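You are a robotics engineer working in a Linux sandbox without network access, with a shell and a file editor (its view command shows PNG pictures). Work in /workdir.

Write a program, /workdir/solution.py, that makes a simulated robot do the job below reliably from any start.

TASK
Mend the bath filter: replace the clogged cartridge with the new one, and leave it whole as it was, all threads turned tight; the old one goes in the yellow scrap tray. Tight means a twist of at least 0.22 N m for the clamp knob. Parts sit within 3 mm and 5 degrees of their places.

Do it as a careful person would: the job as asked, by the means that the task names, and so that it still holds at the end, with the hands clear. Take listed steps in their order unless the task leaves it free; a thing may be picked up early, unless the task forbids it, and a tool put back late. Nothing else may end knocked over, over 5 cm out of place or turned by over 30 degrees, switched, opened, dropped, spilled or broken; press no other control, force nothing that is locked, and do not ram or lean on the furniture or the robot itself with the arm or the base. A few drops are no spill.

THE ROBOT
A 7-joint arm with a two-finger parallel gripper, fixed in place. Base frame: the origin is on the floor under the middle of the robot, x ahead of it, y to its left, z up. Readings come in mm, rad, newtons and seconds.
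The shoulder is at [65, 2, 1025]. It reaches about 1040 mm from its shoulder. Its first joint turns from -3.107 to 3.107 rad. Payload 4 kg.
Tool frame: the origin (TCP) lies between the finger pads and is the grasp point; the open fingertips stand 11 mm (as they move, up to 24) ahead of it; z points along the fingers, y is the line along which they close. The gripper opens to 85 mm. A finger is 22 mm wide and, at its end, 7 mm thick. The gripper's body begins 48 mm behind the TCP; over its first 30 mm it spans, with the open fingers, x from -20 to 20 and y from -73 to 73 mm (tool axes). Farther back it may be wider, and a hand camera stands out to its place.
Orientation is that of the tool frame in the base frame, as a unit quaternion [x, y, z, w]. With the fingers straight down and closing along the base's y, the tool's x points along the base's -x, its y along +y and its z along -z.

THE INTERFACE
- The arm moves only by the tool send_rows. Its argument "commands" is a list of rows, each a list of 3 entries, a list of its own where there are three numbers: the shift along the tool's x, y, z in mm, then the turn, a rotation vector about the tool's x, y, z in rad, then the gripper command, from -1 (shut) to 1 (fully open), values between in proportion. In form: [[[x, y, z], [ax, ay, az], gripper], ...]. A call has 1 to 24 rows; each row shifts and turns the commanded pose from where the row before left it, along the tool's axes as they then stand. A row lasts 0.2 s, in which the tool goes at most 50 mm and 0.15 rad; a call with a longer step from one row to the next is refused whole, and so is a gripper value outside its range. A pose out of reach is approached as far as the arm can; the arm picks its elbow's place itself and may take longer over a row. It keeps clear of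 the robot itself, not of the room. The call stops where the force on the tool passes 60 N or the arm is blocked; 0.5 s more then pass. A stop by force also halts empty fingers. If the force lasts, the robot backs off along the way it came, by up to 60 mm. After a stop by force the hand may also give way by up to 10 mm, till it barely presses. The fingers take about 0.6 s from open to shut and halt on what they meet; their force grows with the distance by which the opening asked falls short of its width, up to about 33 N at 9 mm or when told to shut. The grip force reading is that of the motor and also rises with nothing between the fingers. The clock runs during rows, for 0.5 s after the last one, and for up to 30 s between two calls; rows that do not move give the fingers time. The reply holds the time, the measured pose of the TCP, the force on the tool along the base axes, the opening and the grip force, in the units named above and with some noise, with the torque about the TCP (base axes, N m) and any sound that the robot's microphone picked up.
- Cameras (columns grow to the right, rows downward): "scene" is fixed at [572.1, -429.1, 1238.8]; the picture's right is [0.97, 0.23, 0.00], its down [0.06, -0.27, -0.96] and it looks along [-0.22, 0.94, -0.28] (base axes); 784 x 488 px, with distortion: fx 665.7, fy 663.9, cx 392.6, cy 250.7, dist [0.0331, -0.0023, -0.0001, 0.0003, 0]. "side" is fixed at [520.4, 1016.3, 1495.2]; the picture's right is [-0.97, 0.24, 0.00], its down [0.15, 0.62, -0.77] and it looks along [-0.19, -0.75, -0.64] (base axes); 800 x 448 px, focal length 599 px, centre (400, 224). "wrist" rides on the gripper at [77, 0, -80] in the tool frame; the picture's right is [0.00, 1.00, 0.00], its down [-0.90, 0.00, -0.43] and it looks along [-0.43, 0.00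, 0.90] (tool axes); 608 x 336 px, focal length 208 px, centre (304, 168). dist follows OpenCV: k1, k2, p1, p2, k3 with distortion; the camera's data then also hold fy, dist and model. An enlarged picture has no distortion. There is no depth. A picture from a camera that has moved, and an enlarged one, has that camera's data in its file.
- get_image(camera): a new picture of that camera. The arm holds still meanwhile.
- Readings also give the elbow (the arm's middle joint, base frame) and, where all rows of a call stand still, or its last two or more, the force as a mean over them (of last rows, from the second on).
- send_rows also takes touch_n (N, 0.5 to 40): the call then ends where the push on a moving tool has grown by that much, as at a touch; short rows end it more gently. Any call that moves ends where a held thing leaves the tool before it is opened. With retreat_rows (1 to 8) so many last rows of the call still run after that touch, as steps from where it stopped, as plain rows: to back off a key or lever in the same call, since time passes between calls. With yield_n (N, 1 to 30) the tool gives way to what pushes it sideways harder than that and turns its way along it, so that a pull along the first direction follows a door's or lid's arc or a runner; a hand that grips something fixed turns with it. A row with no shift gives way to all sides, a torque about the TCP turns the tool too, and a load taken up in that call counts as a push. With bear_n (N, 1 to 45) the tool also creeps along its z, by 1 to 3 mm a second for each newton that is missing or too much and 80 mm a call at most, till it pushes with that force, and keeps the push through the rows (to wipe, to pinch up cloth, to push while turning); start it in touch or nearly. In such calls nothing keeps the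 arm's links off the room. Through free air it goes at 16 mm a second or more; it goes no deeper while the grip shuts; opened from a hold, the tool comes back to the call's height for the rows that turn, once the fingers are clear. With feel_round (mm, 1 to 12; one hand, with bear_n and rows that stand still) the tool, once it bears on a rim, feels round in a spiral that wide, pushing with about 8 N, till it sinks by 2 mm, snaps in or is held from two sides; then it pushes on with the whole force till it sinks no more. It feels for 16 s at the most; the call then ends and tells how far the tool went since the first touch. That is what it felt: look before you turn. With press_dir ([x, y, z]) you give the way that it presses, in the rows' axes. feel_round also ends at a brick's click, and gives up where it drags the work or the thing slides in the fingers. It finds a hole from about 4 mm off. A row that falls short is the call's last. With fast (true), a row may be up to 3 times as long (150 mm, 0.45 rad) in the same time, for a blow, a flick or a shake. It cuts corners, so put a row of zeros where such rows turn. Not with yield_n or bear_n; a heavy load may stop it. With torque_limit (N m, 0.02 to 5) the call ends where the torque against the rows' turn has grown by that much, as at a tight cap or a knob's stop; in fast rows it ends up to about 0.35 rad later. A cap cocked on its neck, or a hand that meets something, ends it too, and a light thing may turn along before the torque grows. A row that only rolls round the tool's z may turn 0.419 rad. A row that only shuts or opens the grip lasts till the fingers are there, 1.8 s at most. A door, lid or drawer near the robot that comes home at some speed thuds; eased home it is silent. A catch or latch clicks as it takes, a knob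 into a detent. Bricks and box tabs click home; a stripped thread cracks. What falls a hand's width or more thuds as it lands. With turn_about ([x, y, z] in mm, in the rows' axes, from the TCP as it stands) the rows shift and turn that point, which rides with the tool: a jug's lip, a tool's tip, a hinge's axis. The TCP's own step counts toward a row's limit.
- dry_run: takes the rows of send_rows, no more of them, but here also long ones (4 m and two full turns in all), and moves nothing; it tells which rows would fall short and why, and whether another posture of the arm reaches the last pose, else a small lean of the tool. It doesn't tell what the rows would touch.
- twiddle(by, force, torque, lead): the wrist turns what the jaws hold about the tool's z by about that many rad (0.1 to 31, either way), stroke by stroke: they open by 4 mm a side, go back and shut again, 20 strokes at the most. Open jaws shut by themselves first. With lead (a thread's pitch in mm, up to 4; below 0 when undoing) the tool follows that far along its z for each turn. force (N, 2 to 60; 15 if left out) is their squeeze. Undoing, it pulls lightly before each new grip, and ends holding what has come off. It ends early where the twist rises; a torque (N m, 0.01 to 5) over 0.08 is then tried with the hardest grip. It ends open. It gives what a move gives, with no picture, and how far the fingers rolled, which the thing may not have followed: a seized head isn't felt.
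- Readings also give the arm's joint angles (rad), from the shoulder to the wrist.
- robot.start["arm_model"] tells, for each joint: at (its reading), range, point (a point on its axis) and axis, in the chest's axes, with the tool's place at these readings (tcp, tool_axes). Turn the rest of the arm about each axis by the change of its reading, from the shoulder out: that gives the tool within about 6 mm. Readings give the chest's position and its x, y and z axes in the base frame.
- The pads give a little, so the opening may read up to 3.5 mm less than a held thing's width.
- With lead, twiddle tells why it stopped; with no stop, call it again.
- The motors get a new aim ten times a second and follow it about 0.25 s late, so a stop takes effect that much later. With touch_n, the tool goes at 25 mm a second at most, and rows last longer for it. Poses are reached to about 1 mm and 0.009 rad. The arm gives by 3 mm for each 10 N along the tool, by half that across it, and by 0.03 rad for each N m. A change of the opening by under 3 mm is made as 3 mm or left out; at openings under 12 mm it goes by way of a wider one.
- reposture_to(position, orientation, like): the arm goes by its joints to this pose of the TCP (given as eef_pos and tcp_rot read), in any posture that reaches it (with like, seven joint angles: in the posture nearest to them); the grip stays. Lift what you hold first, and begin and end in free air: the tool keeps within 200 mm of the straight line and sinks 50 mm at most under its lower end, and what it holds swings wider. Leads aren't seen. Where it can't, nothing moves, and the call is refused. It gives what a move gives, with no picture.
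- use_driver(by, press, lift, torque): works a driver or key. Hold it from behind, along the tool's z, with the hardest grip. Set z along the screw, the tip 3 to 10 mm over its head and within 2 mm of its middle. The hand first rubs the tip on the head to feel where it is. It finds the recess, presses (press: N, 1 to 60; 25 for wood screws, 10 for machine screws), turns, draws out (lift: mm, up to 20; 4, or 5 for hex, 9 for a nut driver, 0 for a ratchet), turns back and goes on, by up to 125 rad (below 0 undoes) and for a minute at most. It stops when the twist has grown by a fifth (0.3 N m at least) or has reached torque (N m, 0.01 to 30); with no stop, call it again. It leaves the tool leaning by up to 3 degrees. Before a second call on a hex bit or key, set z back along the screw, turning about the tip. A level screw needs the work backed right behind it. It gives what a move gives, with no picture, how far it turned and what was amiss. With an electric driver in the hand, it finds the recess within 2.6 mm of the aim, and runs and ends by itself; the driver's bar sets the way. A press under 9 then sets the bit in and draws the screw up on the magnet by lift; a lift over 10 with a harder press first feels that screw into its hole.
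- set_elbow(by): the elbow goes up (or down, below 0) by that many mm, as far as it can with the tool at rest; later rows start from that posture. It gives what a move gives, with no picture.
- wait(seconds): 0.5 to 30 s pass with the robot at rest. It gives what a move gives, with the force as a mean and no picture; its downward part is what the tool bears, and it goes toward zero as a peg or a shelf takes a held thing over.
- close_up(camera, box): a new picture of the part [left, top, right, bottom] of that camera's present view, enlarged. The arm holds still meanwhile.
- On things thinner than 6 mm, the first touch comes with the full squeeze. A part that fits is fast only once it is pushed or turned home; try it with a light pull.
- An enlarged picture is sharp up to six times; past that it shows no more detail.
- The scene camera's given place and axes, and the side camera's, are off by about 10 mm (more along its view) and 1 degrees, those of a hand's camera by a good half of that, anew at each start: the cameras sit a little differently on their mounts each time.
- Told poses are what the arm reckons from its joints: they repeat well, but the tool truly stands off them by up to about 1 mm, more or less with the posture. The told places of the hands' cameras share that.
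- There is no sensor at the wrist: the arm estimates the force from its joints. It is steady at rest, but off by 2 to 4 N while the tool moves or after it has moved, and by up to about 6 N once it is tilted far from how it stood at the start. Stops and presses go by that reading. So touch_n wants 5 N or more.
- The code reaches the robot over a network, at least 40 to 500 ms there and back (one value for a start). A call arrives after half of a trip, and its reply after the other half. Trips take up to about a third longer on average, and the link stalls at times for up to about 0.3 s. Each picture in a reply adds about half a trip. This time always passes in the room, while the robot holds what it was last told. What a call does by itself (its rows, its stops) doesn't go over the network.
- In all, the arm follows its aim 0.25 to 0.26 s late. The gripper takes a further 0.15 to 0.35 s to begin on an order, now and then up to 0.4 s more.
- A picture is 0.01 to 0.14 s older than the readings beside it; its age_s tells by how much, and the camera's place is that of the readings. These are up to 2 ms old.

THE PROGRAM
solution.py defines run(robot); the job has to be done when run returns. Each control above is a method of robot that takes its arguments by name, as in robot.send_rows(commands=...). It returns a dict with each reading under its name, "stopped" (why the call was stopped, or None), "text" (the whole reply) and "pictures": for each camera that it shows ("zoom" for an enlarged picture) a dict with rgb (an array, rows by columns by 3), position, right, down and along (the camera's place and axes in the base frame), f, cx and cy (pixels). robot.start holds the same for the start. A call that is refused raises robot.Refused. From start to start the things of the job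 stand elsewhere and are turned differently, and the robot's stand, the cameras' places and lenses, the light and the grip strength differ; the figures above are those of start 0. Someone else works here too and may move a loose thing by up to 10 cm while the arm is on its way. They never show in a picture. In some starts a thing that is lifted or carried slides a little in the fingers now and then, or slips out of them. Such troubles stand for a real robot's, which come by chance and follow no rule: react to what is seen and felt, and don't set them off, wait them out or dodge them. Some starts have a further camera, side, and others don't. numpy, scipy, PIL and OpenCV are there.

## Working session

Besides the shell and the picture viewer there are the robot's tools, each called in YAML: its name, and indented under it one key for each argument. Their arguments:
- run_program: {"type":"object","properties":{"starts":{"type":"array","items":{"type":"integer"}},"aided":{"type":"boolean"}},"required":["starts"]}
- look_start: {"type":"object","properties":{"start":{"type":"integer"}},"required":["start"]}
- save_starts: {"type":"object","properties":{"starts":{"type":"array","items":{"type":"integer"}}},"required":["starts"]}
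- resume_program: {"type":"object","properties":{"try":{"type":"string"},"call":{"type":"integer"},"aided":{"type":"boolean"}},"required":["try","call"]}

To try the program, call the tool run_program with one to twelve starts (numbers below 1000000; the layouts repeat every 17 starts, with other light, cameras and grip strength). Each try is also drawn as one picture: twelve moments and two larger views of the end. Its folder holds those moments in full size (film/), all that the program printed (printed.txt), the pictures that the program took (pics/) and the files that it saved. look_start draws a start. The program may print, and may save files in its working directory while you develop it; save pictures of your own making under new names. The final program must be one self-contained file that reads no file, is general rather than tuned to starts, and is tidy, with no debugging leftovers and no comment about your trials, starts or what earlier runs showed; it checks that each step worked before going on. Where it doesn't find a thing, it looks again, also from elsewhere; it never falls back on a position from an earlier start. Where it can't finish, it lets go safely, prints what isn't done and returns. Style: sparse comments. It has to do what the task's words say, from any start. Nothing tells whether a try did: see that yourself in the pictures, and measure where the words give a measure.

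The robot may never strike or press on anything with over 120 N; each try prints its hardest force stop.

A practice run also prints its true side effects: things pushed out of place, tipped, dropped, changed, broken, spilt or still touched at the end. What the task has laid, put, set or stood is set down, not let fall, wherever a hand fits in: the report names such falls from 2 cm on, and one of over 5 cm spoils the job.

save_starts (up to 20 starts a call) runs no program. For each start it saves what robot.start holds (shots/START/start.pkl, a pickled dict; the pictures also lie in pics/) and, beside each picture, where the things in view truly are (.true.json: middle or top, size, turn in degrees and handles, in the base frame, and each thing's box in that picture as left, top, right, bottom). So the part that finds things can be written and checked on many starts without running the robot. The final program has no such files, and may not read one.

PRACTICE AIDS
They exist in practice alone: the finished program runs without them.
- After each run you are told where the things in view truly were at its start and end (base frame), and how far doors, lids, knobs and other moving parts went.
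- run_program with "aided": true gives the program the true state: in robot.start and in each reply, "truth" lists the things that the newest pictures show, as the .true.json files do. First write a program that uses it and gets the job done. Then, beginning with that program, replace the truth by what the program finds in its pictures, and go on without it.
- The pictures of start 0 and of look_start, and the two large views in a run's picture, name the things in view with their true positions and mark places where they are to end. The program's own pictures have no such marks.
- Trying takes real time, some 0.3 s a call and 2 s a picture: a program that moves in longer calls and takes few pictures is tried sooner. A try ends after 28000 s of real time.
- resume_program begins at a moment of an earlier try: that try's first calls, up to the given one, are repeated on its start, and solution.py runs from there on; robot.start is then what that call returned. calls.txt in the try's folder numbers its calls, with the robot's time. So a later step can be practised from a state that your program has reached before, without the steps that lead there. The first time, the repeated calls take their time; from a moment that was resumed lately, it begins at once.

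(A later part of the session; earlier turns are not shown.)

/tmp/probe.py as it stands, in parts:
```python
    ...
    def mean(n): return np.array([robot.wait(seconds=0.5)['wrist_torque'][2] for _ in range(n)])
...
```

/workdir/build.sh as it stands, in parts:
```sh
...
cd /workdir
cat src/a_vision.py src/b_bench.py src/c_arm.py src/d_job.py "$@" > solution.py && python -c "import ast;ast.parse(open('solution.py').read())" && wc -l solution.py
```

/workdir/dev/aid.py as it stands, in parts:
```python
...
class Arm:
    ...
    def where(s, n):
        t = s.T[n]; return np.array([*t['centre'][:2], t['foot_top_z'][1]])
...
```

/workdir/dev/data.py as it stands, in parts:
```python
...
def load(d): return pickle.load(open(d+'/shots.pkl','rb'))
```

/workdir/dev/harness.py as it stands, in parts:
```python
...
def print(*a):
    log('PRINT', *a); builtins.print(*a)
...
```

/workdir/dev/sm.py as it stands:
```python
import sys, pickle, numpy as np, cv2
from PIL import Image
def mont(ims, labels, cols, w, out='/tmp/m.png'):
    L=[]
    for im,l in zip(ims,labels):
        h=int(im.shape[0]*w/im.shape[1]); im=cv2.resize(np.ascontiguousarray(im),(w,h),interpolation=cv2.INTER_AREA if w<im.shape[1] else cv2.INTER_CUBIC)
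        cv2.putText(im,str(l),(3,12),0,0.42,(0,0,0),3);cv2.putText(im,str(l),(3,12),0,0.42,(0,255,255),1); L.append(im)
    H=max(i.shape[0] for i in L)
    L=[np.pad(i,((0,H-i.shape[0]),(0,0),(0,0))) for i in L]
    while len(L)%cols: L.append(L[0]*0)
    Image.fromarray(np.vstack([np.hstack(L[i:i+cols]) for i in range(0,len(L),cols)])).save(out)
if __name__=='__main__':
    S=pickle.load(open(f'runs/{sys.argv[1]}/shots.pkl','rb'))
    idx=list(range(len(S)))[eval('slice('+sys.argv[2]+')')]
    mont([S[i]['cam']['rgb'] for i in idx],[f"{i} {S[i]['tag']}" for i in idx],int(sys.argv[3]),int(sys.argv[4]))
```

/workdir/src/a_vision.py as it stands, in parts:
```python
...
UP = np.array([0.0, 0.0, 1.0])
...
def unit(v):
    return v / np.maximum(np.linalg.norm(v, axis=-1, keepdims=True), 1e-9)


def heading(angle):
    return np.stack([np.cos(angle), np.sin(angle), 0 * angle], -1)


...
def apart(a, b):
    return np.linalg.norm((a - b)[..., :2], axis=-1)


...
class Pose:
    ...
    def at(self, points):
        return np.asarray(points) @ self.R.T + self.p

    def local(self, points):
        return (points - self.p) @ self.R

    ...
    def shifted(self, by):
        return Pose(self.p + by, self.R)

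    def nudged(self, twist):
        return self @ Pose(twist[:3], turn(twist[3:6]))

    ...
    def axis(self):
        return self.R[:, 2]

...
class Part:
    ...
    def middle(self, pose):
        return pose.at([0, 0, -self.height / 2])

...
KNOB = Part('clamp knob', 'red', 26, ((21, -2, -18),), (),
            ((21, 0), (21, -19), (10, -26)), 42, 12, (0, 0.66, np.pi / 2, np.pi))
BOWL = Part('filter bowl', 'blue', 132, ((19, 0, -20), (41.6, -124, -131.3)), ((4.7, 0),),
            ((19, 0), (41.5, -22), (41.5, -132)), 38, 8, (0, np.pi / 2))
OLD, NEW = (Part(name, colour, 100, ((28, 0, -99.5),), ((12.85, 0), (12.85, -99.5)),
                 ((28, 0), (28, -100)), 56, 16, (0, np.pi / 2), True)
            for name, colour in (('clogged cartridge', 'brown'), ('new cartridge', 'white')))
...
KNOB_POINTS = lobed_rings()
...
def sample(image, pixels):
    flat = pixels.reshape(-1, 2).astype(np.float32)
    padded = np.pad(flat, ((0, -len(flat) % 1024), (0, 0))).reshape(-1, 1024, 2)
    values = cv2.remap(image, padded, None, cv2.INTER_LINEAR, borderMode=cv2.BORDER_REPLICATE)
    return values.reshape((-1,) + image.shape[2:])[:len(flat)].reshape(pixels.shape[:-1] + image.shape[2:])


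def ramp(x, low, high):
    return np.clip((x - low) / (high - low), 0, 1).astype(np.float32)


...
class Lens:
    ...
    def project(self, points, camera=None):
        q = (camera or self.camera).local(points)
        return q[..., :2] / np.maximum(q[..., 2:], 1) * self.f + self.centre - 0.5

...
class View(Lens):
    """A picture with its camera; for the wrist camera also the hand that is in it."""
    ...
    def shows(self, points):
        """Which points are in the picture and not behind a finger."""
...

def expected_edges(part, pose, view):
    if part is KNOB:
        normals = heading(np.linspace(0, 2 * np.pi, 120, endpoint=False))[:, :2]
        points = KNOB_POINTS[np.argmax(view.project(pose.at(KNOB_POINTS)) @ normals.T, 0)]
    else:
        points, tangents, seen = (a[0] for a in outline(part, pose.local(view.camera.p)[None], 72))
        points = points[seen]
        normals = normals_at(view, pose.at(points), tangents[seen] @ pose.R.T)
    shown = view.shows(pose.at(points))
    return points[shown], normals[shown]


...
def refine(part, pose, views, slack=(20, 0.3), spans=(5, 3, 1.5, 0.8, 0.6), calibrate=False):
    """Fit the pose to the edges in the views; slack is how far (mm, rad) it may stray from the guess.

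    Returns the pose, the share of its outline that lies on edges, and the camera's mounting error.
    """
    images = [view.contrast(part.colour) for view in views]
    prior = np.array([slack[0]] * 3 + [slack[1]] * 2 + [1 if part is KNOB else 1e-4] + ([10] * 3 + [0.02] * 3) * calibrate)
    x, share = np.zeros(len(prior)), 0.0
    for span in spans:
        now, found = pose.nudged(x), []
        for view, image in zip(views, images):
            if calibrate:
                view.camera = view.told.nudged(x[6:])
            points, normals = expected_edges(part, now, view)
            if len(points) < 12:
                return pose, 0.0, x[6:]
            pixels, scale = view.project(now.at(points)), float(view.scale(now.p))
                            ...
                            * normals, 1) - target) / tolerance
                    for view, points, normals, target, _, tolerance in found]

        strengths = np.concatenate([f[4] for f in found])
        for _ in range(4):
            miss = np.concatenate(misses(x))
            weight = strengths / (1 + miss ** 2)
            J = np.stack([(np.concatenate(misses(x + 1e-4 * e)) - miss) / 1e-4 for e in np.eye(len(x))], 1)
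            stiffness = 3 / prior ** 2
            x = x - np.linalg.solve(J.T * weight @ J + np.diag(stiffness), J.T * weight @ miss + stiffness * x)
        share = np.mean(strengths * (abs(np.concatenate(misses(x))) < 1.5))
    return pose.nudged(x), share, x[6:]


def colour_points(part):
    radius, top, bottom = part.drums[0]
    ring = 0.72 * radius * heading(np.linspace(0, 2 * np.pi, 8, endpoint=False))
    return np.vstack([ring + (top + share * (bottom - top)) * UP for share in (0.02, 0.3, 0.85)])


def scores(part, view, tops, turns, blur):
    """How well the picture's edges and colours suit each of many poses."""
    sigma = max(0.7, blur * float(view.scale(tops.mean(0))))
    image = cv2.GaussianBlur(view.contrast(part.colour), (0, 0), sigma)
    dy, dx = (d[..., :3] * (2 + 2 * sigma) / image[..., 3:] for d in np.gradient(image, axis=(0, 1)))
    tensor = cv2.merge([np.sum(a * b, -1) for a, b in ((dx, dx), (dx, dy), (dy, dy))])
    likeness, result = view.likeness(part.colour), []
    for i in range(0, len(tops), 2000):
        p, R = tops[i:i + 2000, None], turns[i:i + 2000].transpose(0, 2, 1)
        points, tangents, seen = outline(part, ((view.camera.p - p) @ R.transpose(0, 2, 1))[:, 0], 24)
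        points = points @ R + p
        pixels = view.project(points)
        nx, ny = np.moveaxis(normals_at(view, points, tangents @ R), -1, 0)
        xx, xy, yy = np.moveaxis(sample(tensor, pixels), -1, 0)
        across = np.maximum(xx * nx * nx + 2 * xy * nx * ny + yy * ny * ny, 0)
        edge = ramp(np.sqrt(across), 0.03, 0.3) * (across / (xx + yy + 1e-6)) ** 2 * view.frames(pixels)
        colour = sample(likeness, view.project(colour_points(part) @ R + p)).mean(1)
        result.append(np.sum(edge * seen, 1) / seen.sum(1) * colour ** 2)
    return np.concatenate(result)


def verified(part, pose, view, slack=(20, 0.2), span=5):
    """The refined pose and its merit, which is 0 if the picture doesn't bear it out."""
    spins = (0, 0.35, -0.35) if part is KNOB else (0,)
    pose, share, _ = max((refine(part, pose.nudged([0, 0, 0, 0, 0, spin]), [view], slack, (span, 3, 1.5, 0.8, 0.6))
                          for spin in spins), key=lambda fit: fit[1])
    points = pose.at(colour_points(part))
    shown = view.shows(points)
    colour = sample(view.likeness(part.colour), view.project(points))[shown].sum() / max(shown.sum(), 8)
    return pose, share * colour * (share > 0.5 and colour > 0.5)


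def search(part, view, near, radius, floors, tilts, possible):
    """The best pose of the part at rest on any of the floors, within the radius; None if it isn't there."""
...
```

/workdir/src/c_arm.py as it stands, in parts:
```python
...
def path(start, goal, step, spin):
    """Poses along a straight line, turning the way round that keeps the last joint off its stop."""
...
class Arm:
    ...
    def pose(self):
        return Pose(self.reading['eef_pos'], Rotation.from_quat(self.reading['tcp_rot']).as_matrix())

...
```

```bash
cd /workdir && cp -r src /tmp/src_026 && python - <<'E'
import re
p='src/a_vision.py'; s=open(p).read()
s=s.replace("(0, 0.66, np.pi / 2, np.pi))","(0, 0.59, np.pi / 2, np.pi))")
s=s.replace('''def expected_edges(part, pose, view):
    if part is KNOB:
        normals = heading(np.linspace(0, 2 * np.pi, 120, endpoint=False))[:, :2]
        points = KNOB_POINTS[np.argmax(view.project(pose.at(KNOB_POINTS)) @ normals.T, 0)]
    else:
''','''def knob_edges(pose, view):
    """The knob's outermost points in each direction; side-on, they are spread along its straight edges."""
    normals = heading(np.linspace(0, 2 * np.pi, 121))[:, :2]
    points = KNOB_POINTS[np.argmax(view.project(pose.at(KNOB_POINTS)) @ normals.T, 0)]
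    if abs(unit(view.camera.p - pose.p) @ pose.axis) > 0.5:
        return points[1:], normals[1:]
    along = np.r_[0, np.cumsum(np.linalg.norm(np.diff(view.project(pose.at(points)), axis=0), axis=1))]
    even = np.linspace(0, along[-1], 121)[1:]
    return np.stack([np.interp(even, along, c) for c in points.T], -1), normals[np.searchsorted(along, even)]


def expected_edges(part, pose, view):
    if part is KNOB:
        points, normals = knob_edges(pose, view)
    else:
''')
s=s.replace('''def colour_points(part):
    radius, top, bottom = part.drums[0]
    ring = 0.72 * radius * heading(np.linspace(0, 2 * np.pi, 8, endpoint=False))
    return np.vstack([ring + (top + share * (bottom - top)) * UP for share in (0.02, 0.3, 0.85)])
''','''def colour_match(part, view, tops, turns):
    """How well the picture's colours suit each of many poses; the knob's dark boss tells its two faces apart."""
    radius, top, bottom = part.drums[0]
    ring = heading(np.linspace(0, 2 * np.pi, 8, endpoint=False))
    body = np.vstack([0.72 * radius * ring + (top + share * (bottom - top)) * UP for share in (0.02, 0.3, 0.85)])
    points = body @ turns.transpose(0, 2, 1) + tops[:, None]
    likeness, shown = view.likeness(part.colour), view.shows(points)
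    match = np.sum(sample(likeness, view.project(points)) * shown, 1) / np.maximum(shown.sum(1), 8)
    if part is not KNOB:
        return match
    boss = 6.5 * ring - 24 * UP
    sight = (view.camera.p - tops[:, None]) @ turns - boss
    hidden = (sight[..., 2] > 0) & (apart(boss * sight[..., 2:], -6 * sight) < radius * sight[..., 2])
    pixels = view.project(boss @ turns.transpose(0, 2, 1) + tops[:, None])
    darker = np.median(sample(view.light, view.project(points)), 1)[:, None] - sample(view.light, pixels)
    red = sample(likeness, pixels)
    return match * np.sqrt(np.where(hidden, red, (1 - red) * ramp(darker, -0.4, 0)).mean(1))
''')
s=s.replace('''    likeness, result = view.likeness(part.colour), []
''','''    result = []
''')
s=s.replace('''        colour = sample(likeness, view.project(colour_points(part) @ R + p)).mean(1)
''','''        colour = colour_match(part, view, tops[i:i + 2000], turns[i:i + 2000])
''')
s=s.replace('''    points = pose.at(colour_points(part))
    shown = view.shows(points)
    colour = sample(view.likeness(part.colour), view.project(points))[shown].sum() / max(shown.sum(), 8)
''','''    colour = colour_match(part, view, pose.p[None], pose.R[None])[0]
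''')
open(p,'w').write(s)
E
cat > dev/srch.py <<'E'
import sys,glob,pickle,time,numpy as np
src=sys.argv[1]
exec(open(src+'/a_vision.py').read()+open(src+'/b_bench.py').read())
PARTS={p.name:p for p in (KNOB,BOWL,OLD,NEW)}
only=sys.argv[2]
for f in sorted(glob.glob('runs/0*/searches.pkl')):
    S=pickle.load(open(f,'rb')); cnt={}
    for i,s in enumerate(S):
        t=s['truth']
        if only not in s['part'] or not t or s['view']['f']<300: continue
        key=(s['part'],tuple(t['centre']),t['tilt']); cnt[key]=cnt.get(key,0)+1
        if cnt[key]>2: continue
        part=PARTS[s['part']]
        v=View(s['view'],np.zeros(6),Pose(*s['hand']),s['opening'])
        near,radius,floors,tilts=s['args']
        if len(tilts)<=4: tilts=part.rests
        t0=time.time()
        out=search(part,v,near,radius,floors,tilts,lambda p,fl:np.ones(len(p),bool) if fl<floors[0]+60 else np.zeros(len(p),bool))
        m=verified(part,out,v,(1,0.02))[1] if out else 0
        print(f[5:16],i,s['part'][:7],t['centre'],t['tilt'],'->',out and (np.round(part.middle(out)-t['centre'],1).tolist(),round(np.degrees(out.tilt))),f'{m:.2f} {time.time()-t0:.1f}s')
E
python dev/srch.py src knob; echo; python dev/srch.py /tmp/src_026 knob
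```

```text
026_start0/ 5 clamp k [562.0, 133.0, 773.0] 180 -> ([1.1, 2.1, 0.5], 174) 0.99 0.9s
026_start0/ 7 clamp k [562.0, 133.0, 773.0] 180 -> ([0.7, 2.5, -0.9], 178) 1.00 0.7s
026_start0/ 10 clamp k [345.0, 791.0, 773.0] 180 -> ([-3.8, 2.3, -1.7], 179) 0.81 0.7s
026_start0/ 12 clamp k [345.0, 791.0, 773.0] 180 -> ([-3.2, 2.3, -1.3], 179) 0.90 0.8s
026_start1/ 1 clamp k [784.0, 190.0, 773.0] 180 -> ([-0.2, -4.7, -6.2], 179) 0.77 1.0s
026_start1/ 3 clamp k [784.0, 190.0, 773.0] 180 -> ([-0.9, -1.7, -4.2], 177) 1.00 0.8s
026_start12 5 clamp k [583.0, 159.0, 776.0] 34 -> ([-0.7, -1.4, -3.5], 34) 1.00 0.7s
026_start13 1 clamp k [573.0, 296.0, 809.0] 180 -> ([-0.2, 0.2, 0.0], 176) 1.00 0.8s
026_start13 5 clamp k [407.0, 366.0, 776.0] 34 -> ([-0.5, 2.0, -2.8], 35) 1.00 0.8s
026_start13 7 clamp k [407.0, 366.0, 776.0] 34 -> ([0.0, 1.1, -2.1], 36) 0.99 0.7s
026_start2/ 1 clamp k [436.0, 254.0, 781.0] 90 -> ([-2.3, 0.6, -2.2], 91) 0.82 0.5s
026_start2/ 3 clamp k [436.0, 254.0, 781.0] 90 -> ([-1.6, -0.3, -5.5], 88) 0.76 0.4s
026_start3/ 1 clamp k [603.0, 134.0, 773.0] 0 -> ([0.2, 0.4, 0.7], 0) 1.00 0.7s
026_start3/ 5 clamp k [602.0, 212.0, 809.0] 0 -> ([0.8, 1.3, 2.0], 3) 1.00 0.7s
026_start4/ 5 clamp k [-2633.0, 967.0, 13.0] 180 -> None 0.00 0.6s
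026_start4/ 7 clamp k [-2633.0, 967.0, 13.0] 180 -> None 0.00 0.6s
026_start5/ 1 clamp k [498.0, 245.0, 781.0] 90 -> ([0.6, -2.9, -15.3], 89) 0.95 0.5s
026_start5/ 3 clamp k [437.0, 240.0, 773.0] 180 -> ([0.3, -1.5, -1.2], 176) 1.00 0.7s
026_start6/ 1 clamp k [463.0, 175.0, 773.0] 0 -> ([-1.0, -0.1, 0.9], 35) 0.59 0.8s
026_start6/ 3 clamp k [463.0, 175.0, 773.0] 0 -> ([0.7, -0.4, 0.6], 3) 1.00 0.6s
026_start7/ 1 clamp k [494.0, 324.0, 773.0] 0 -> ([1.0, 0.9, 1.3], 1) 1.00 0.7s
026_start9/ 1 clamp k [489.0, 396.0, 781.0] 90 -> ([-0.0, -0.4, -2.5], 92) 0.76 0.4s

026_start0/ 5 clamp k [562.0, 133.0, 773.0] 180 -> ([1.1, 2.1, 0.5], 174) 0.99 0.7s
026_start0/ 7 clamp k [562.0, 133.0, 773.0] 180 -> ([1.2, 2.6, -4.5], 3) 1.00 0.7s
026_start0/ 10 clamp k [345.0, 791.0, 773.0] 180 -> ([-3.8, 2.2, -5.4], 0) 0.88 0.6s
026_start0/ 12 clamp k [345.0, 791.0, 773.0] 180 -> ([-3.2, 2.2, -4.7], 2) 0.89 0.7s
026_start1/ 1 clamp k [784.0, 190.0, 773.0] 180 -> ([-0.5, -4.7, -9.9], 1) 0.85 0.6s
026_start1/ 3 clamp k [784.0, 190.0, 773.0] 180 -> ([-0.0, -1.2, -8.1], 9) 1.00 0.7s
026_start12 5 clamp k [583.0, 159.0, 776.0] 34 -> ([-0.7, -1.4, -3.4], 34) 1.00 0.7s
026_start13 1 clamp k [573.0, 296.0, 809.0] 180 -> ([0.2, 0.6, -3.7], 2) 1.00 0.8s
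026_start13 5 clamp k [407.0, 366.0, 776.0] 34 -> ([-0.4, 2.0, -2.7], 35) 1.00 0.7s
026_start13 7 clamp k [407.0, 366.0, 776.0] 34 -> ([0.0, 1.0, -2.7], 35) 0.99 0.7s
026_start2/ 1 clamp k [436.0, 254.0, 781.0] 90 -> ([-1.7, -0.2, -0.8], 93) 0.74 0.4s
026_start2/ 3 clamp k [436.0, 254.0, 781.0] 90 -> ([-1.8, -0.9, -1.3], 91) 0.74 0.5s
026_start3/ 1 clamp k [603.0, 134.0, 773.0] 0 -> ([0.2, 0.4, 0.7], 0) 1.00 0.7s
026_start3/ 5 clamp k [602.0, 212.0, 809.0] 0 -> ([0.8, 1.3, 2.0], 3) 1.00 0.7s
026_start4/ 5 clamp k [-2633.0, 967.0, 13.0] 180 -> ([3615.7, -627.1, 771.7], 47) 0.55 0.6s
026_start4/ 7 clamp k [-2633.0, 967.0, 13.0] 180 -> ([3613.4, -616.3, 770.0], 101) 0.96 0.6s
026_start5/ 1 clamp k [498.0, 245.0, 781.0] 90 -> ([0.1, -3.1, -1.9], 89) 0.70 0.4s
026_start5/ 3 clamp k [437.0, 240.0, 773.0] 180 -> ([0.2, -1.3, -6.6], 1) 1.00 0.6s
026_start6/ 1 clamp k [463.0, 175.0, 773.0] 0 -> ([-0.4, -0.1, 2.7], 179) 0.60 0.7s
026_start6/ 3 clamp k [463.0, 175.0, 773.0] 0 -> ([0.2, -0.4, 3.6], 177) 1.00 0.7s
026_start7/ 1 clamp k [494.0, 324.0, 773.0] 0 -> ([1.0, 0.9, 1.3], 1) 1.00 0.6s
026_start9/ 1 clamp k [489.0, 396.0, 781.0] 90 -> ([-0.7, 0.6, 1.8], 94) 0.73 0.4s
```

```bash
cd /workdir && cat > /tmp/rim.py <<'E'
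import sys,glob,pickle,time,numpy as np
sys.path.insert(0,'dev')
from sm import mont
exec(open('src/a_vision.py').read()+open('src/b_bench.py').read())
ims,ls=[],[]
for st,i in ((5,1),(2,3),(9,1),(2,1)):
    s=pickle.load(open(f'runs/026_start{st}/searches.pkl','rb'))[i]
    v=View(s['view'],np.zeros(6),Pose(*s['hand']),s['opening']); t=s['truth']
    g=Pose(*s['out'])
    g=g.shifted(np.array([0,0,t['centre'][2]-KNOB.middle(g)[2]]))
    res=[]
    for spin in np.arange(0,1.04,0.13):
        p,sh,_=refine(KNOB,g.nudged([0,0,0,0,0,spin]),[v],(4,0.15),(4,3,1.5,.8,.6))
        sky=np.degrees(np.arctan2(p.R[2,1],p.R[2,0]))%60
        res.append((sh,p)); print(st,i,f'{spin:.2f} share {sh:.2f} sky {sky:.0f}',np.round(KNOB.middle(p)-t['centre'],1),round(np.degrees(p.tilt),1))
    p=max(res,key=lambda r:r[0])[1]
    c=v.project(KNOB.middle(p)).astype(int); K=4
    im=cv2.resize(s['view']['rgb'],None,fx=K,fy=K,interpolation=cv2.INTER_CUBIC)
    pts,n=knob_edges(p,v)
    for q in (v.project(p.at(pts))+0.5)*K: cv2.circle(im,tuple(int(x) for x in q),2,(0,255,0),-1)
    ims.append(im[max(0,(c[1]-90)*K):(c[1]+90)*K,(c[0]-90)*K:(c[0]+90)*K]); ls.append(st)
mont(ims,ls,2,600)
E
python /tmp/rim.py
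```

```text
5 1 0.00 share 0.71 sky 45 [ 0.  -3.  -3.3] 86.3
5 1 0.13 share 0.70 sky 45 [ 0.  -3.  -3.1] 86.2
5 1 0.26 share 0.93 sky 43 [ 0.1 -3.  -5.8] 86.7
5 1 0.39 share 0.92 sky 43 [ 0.1 -3.  -5.8] 86.7
5 1 0.52 share 0.73 sky 10 [-0.  -3.4 -5.5] 86.4
5 1 0.65 share 0.67 sky 9 [-0.5 -3.  -3.1] 87.0
5 1 0.78 share 0.93 sky 11 [-0.4 -3.  -4.7] 87.0
5 1 0.91 share 0.93 sky 11 [-0.3 -3.  -5. ] 87.1
2 3 0.00 share 0.80 sky 16 [-1.6  0.  -3. ] 90.9
2 3 0.13 share 0.81 sky 19 [-1.6 -0.2 -6.2] 88.3
2 3 0.26 share 0.77 sky 44 [-1.2  0.2 -3.2] 91.5
2 3 0.39 share 0.73 sky 41 [-1.3  0.3 -6.6] 91.1
2 3 0.52 share 0.74 sky 41 [-1.3  0.3 -6.8] 91.0
2 3 0.65 share 0.76 sky 44 [-1.2  0.2 -3.3] 91.5
2 3 0.78 share 0.80 sky 18 [-1.6 -0.2 -5.1] 88.4
2 3 0.91 share 0.81 sky 17 [-1.6  0.  -3. ] 90.9
9 1 0.00 share 0.69 sky 8 [ 0.   0.1 -1.9] 91.6
9 1 0.13 share 0.77 sky 47 [ 0.1 -0.4 -3.7] 91.6
9 1 0.26 share 0.77 sky 47 [ 0.1 -0.4 -3.6] 91.6
9 1 0.39 share 0.76 sky 47 [ 0.1 -0.4 -3.8] 91.5
9 1 0.52 share 0.76 sky 47 [ 0.1 -0.4 -3.6] 91.6
9 1 0.65 share 0.70 sky 8 [ 0.1  0.1 -2.2] 91.7
9 1 0.78 share 0.71 sky 8 [ 0.1  0.1 -2.3] 91.7
9 1 0.91 share 0.69 sky 8 [ 0.1  0.1 -2.2] 91.6
2 1 0.00 share 0.83 sky 41 [-2.5  0.7 -2.7] 91.1
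2 1 0.13 share 0.83 sky 41 [-2.5  0.7 -2.7] 91.1
2 1 0.26 share 0.82 sky 42 [-2.5  0.7 -2.8] 91.0
2 1 0.39 share 0.83 sky 41 [-2.4  0.7 -2.6] 91.0
2 1 0.52 share 0.82 sky 41 [-2.4  0.7 -2.6] 91.1
2 1 0.65 share 0.86 sky 51 [-2.5  0.7 -3.4] 91.2
2 1 0.78 share 0.82 sky 53 [-2.4  0.7 -3.1] 91.1
2 1 0.91 share 0.82 sky 52 [-2.6  0.7 -3.6] 91.1
```

View /tmp/m.png

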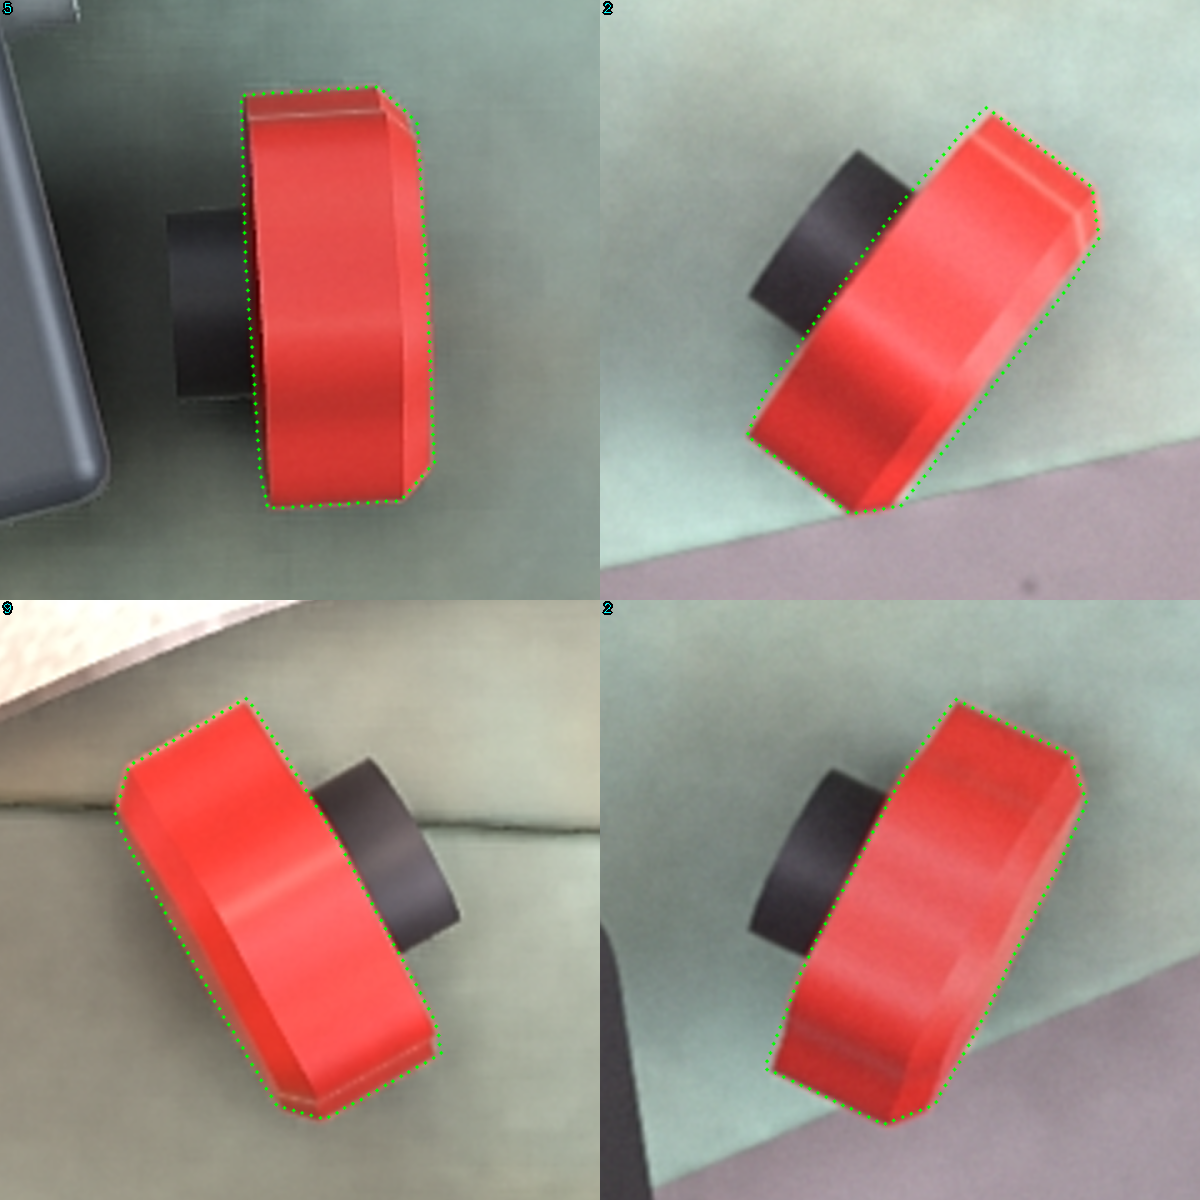

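```bash
cd /workdir && python - <<'E'
p='src/a_vision.py'; s=open(p).read()
s=s.replace('''    x, share = np.zeros(len(prior)), 0.0
''','''    x, share, stiffness = np.zeros(len(prior)), 0.0, np.diag(3 / prior ** 2)
    if part is KNOB and abs(pose.axis[2]) < 0.3:    # on its rim, the knob's size tells little about its range
        sight = unit(pose.local(views[0].camera.p))
        stiffness[:3, :3] += 100 * np.outer(sight, sight)
''')
s=s.replace('''            stiffness = 3 / prior ** 2
            x = x - np.linalg.solve(J.T * weight @ J + np.diag(stiffness), J.T * weight @ miss + stiffness * x)
''','''            x = x - np.linalg.solve(J.T * weight @ J + stiffness, J.T * weight @ miss + stiffness @ x)
''')
open(p,'w').write(s)
E
python dev/srch.py src knob | grep ' 90 '; python dev/srch.py src bowl;  python dev/srch.py src cart; cat dev/findtest.py; ls shots | wc -l
```

```text
026_start2/ 1 clamp k [436.0, 254.0, 781.0] 90 -> ([-1.5, 0.4, 0.6], 91) 0.81 0.4s
026_start2/ 3 clamp k [436.0, 254.0, 781.0] 90 -> ([-1.6, -0.4, 0.2], 88) 0.79 0.3s
026_start5/ 1 clamp k [498.0, 245.0, 781.0] 90 -> ([-0.9, -3.2, -1.2], 87) 0.80 0.4s
026_start9/ 1 clamp k [489.0, 396.0, 781.0] 90 -> ([-0.2, -0.3, 0.7], 92) 0.76 0.3s
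026_start12 1 filter  [649.0, -20.0, 826.0] 0 -> ([-0.8, 0.6, -0.6], 1) 0.70 0.4s
026_start15 3 filter  [421.0, 208.0, 826.0] 0 -> ([-0.7, 0.2, 1.1], 0) 0.85 0.4s
026_start0/ 1 clogged [257.0, 540.0, 814.0] 0 -> ([-1.1, 2.3, 1.6], 1) 1.00 0.4s
026_start0/ 3 new car [588.0, 250.0, 788.0] 90 -> ([0.5, 2.8, 4.7], 90) 0.78 0.5s
026_start12 3 new car [798.0, 63.0, 787.0] 89 -> ([-1.5, -0.9, 1.0], 90) 0.97 0.6s
026_start13 3 clogged [396.0, 506.0, 814.0] 0 -> ([0.9, 0.6, 2.4], 1) 0.99 0.5s
026_start15 1 clogged [310.0, 414.0, 814.0] 0 -> ([-0.8, 1.7, 0.2], 3) 1.00 0.5s
026_start3/ 3 new car [773.0, 180.0, 810.0] 0 -> ([0.2, 0.9, 2.4], 0) 0.81 0.3s
026_start7/ 3 clogged [397.0, 532.0, 806.0] 108 -> ([27.7, 4.1, 11.4], 6) 0.52 0.6s
026_start7/ 5 clogged [397.0, 532.0, 806.0] 108 -> ([3.2, 2.6, 13.9], 93) 0.52 0.7s
import sys,pickle,json,numpy as np
sys.path[:0]=['dev','src']
exec(open('src/a_vision.py').read()+open('src/b_bench.py').read())
SHOULDER=np.array([65,2,1025.])
np.set_printoptions(suppress=True,linewidth=170)
for i in range(17):
    s=pickle.load(open(f'shots/{i}/start.pkl','rb'))
    T={t['name']:t for t in json.load(open(f'shots/{i}/pics/000_scene.true.json'))['things']}
    k=np.array(T['clamp knob']['centre'])+[0,0,13]
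    for c in s['pictures']:
        v=View(s['pictures'][c])
        print(i,c,[(np.round(p-k),has_blue_under(v,p)) for p in red_patches(v) if np.linalg.norm(p-SHOULDER)<1100])
17
```

```bash
cd /workdir && python3 - <<'E'
import glob,re
for d in sorted(glob.glob('runs/02[56]*')+glob.glob('runs/019*')):
    L=open(d+'/log.txt').read().split('\n')
    foot=[eval(l[5:l.index(']')+1]) for l in L if l.startswith('FOOT')][0]
    out=[];infit=False
    for i,l in enumerate(L):
        if l.startswith('fit'): infit=True
        if infit and l.startswith(' -> inspect'):
            m=re.match(r' -> inspect (.*?) P\[(\S+), (\S+), (\S+)\]/(\S+)',l)
            if m: out.append(f"{m[1][:3]} {float(m[4])-foot[2]-(168 if 'bowl' in m[1] else 144):+.1f} t{m[5]}")
            infit=False
        if l.startswith(' -> seize_knob'): last=l.split()[-1]
    print(d[5:],foot[2],round(((foot[0]-65)**2+(foot[1]-2)**2)**.5),out,last)
E
python3 - <<'E'
import json,numpy as np
R=[]
for i in range(17):
    T={t['name']:t for t in json.load(open(f'/workdir/shots/{i}/pics/000_scene.true.json'))['things']}
    k=T['clamp knob']['centre']; n=T.get('new cartridge',{}).get('centre',[0,0]); t=T['yellow scrap tray']['centre']
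    f=lambda p:(round(np.hypot(p[0]-65,p[1]-2)),round(np.degrees(np.arctan2(p[1]-2,p[0]-65))))
    print(i,k[:2],f(k),f(n),f(t), T['clamp knob']['yaw'])
E
```

```text
019_start0 761.8 624 ['new +0.2 t0.3', 'fil -0.2 t0.1'] -0.21
019_start11 760.7 638 ['new +0.2 t0.1', 'fil -0.5 t0.1'] -0.11
019_start14 761.3 629 ['new -0.1 t0.5', 'fil -1.0 t0.3'] -0.44
019_start7 761.6 637 ['new +0.3 t0.6', 'fil -0.2 t0.5'] -0.11
025_start1 758.9 480 ['new -0.3 t0.3', 'fil -0.7 t0.5'] 0.10
025_start10 760.9 623 ['new -0.4 t0.4', 'fil -0.9 t0.3'] -0.29
025_start12 759.1 539 ['new +0.3 t0.2', 'fil -0.7 t0.1'] 0.09
025_start16 760.5 474 ['new +0.1 t0.3', 'fil -0.5 t0.2'] -0.26
025_start2002 759.2 650 ['new -44.1 t0.2', 'new +0.4 t0.1', 'fil -1.1 t0.3'] -0.23
025_start3 760.7 602 ['new +0.4 t0.3', 'fil -0.6 t0.2'] -0.24
025_start3003 762.0 637 ['new +0.3 t0.4', 'fil -0.6 t0.2'] 6.85
025_start4 760.4 629 ['new +0.2 t0.4', 'fil -0.5 t0.3'] -0.04
025_start5 759.3 524 ['new -0.1 t0.3', 'fil -0.8 t0.4'] -0.49
025_start5005 762.3 638 ['new -0.3 t0.6', 'fil -0.8 t0.4'] -0.03
025_start8 760.7 623 ['new +0.1 t0.1', 'fil -0.9 t0.1'] -0.68
025_start9 759.9 492 ['new +0.4 t0.1', 'fil -0.7 t0.2'] -0.42
026_start0 761.4 624 ['new -114.6 t90.3', 'new +0.7 t0.4', 'fil -0.6 t0.2'] 6.43
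026_start1 759.0 480 [] 6.87
026_start12 759.3 539 ['new -115.2 t89.3', 'new +0.3 t0.2', 'fil -0.6 t0.0'] -0.14
026_start13 760.8 649 ['new +0.2 t0.5', 'fil -0.7 t0.3'] 6.68
026_start15 759.5 539 ['new -0.2 t0.2', 'fil -0.8 t0.2'] -0.42
026_start2 760.8 637 [] 7.12
026_start3 761.2 602 ['new +0.4 t0.5', 'fil -0.6 t0.4'] 0.12
026_start4 760.4 629 [] 7.15
026_start5 759.3 524 ['new +0.3 t0.4', 'fil -0.8 t0.6'] 6.81
026_start6 760.9 473 [] 6.60
026_start7 762.1 637 [] 6.31
026_start9 760.2 492 [] 7.05Traceback (most recent call last):
  File "<stdin>", line 5, in <module>
KeyError: 'centre'
```

```bash
cd /workdir && sed -e 's/if len(tilts)<=4: tilts=part.rests/tilts=part.rests+tuple(np.arange(0.3,3,0.3))/' dev/srch.py > /tmp/srch2.py && python /tmp/srch2.py src ''
```

```text
026_start0/ 1 clogged [257.0, 540.0, 814.0] 0 -> ([-1.1, 2.3, 1.6], 1) 1.00 3.3s
026_start0/ 3 new car [588.0, 250.0, 788.0] 90 -> ([0.5, 2.8, 4.7], 90) 0.78 3.8s
026_start0/ 5 clamp k [562.0, 133.0, 773.0] 180 -> ([1.1, 1.3, 1.1], 168) 0.98 1.5s
026_start0/ 7 clamp k [562.0, 133.0, 773.0] 180 -> ([0.7, 2.4, -0.7], 178) 1.00 1.4s
026_start0/ 10 clamp k [345.0, 791.0, 773.0] 180 -> ([-3.8, 2.2, -1.4], 180) 0.84 1.4s
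026_start0/ 12 clamp k [345.0, 791.0, 773.0] 180 -> ([-3.2, 2.3, -1.2], 179) 0.89 1.5s
026_start1/ 1 clamp k [784.0, 190.0, 773.0] 180 -> ([-0.3, -4.6, -6.1], 179) 0.82 1.4s
026_start1/ 3 clamp k [784.0, 190.0, 773.0] 180 -> ([-0.8, -1.8, -4.8], 177) 1.00 1.4s
026_start12 1 filter  [649.0, -20.0, 826.0] 0 -> None 0.00 2.7s
026_start12 3 new car [798.0, 63.0, 787.0] 89 -> ([-1.5, -0.9, 1.0], 90) 0.97 4.1s
026_start12 5 clamp k [583.0, 159.0, 776.0] 34 -> ([-0.7, -1.4, -3.5], 34) 1.00 1.4s
026_start13 1 clamp k [573.0, 296.0, 809.0] 180 -> ([-0.2, 0.1, 0.0], 176) 1.00 1.5s
026_start13 3 clogged [396.0, 506.0, 814.0] 0 -> ([0.9, 0.6, 2.4], 1) 0.99 3.5s
026_start13 5 clamp k [407.0, 366.0, 776.0] 34 -> ([-0.5, 2.0, -2.7], 35) 1.00 1.3s
026_start13 7 clamp k [407.0, 366.0, 776.0] 34 -> ([0.0, 1.1, -2.1], 36) 0.99 1.3s
026_start15 1 clogged [310.0, 414.0, 814.0] 0 -> ([-0.8, 1.7, 0.2], 3) 1.00 3.6s
026_start15 3 filter  [421.0, 208.0, 826.0] 0 -> ([-0.7, 0.2, 1.1], 0) 0.85 2.5s
026_start2/ 1 clamp k [436.0, 254.0, 781.0] 90 -> ([-1.5, 0.4, 0.6], 91) 0.81 0.8s
026_start2/ 3 clamp k [436.0, 254.0, 781.0] 90 -> ([-1.3, -1.2, 1.5], 88) 0.75 0.7s
026_start3/ 1 clamp k [603.0, 134.0, 773.0] 0 -> ([0.2, 0.4, 0.7], 0) 1.00 1.2s
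026_start3/ 3 new car [773.0, 180.0, 810.0] 0 -> ([1.8, 5.6, 1.2], 174) 0.82 2.1s
026_start3/ 5 clamp k [602.0, 212.0, 809.0] 0 -> ([0.1, 1.8, 2.0], 4) 1.00 1.4s
026_start4/ 5 clamp k [-2633.0, 967.0, 13.0] 180 -> None 0.00 0.9s
026_start4/ 7 clamp k [-2633.0, 967.0, 13.0] 180 -> ([3608.5, -613.9, 770.8], 69) 0.36 0.8s
026_start5/ 1 clamp k [498.0, 245.0, 781.0] 90 -> ([-0.9, -3.2, -1.2], 87) 0.80 0.7s
026_start5/ 3 clamp k [437.0, 240.0, 773.0] 180 -> ([0.3, -1.3, -2.8], 179) 1.00 1.1s
026_start6/ 1 clamp k [463.0, 175.0, 773.0] 0 -> ([0.1, -0.2, -0.1], 3) 0.60 1.1s
026_start6/ 3 clamp k [463.0, 175.0, 773.0] 0 -> ([-0.2, -0.6, -0.8], 5) 1.00 1.2s
026_start7/ 1 clamp k [494.0, 324.0, 773.0] 0 -> ([1.1, 0.2, 1.7], 6) 1.00 1.2s
026_start7/ 3 clogged [397.0, 532.0, 806.0] 108 -> ([0.3, 0.4, 4.4], 108) 0.91 4.2s
026_start7/ 5 clogged [397.0, 532.0, 806.0] 108 -> ([3.2, 2.6, 13.9], 93) 0.52 5.7s
026_start9/ 1 clamp k [489.0, 396.0, 781.0] 90 -> ([-0.2, -0.3, 0.7], 92) 0.76 0.8s
```

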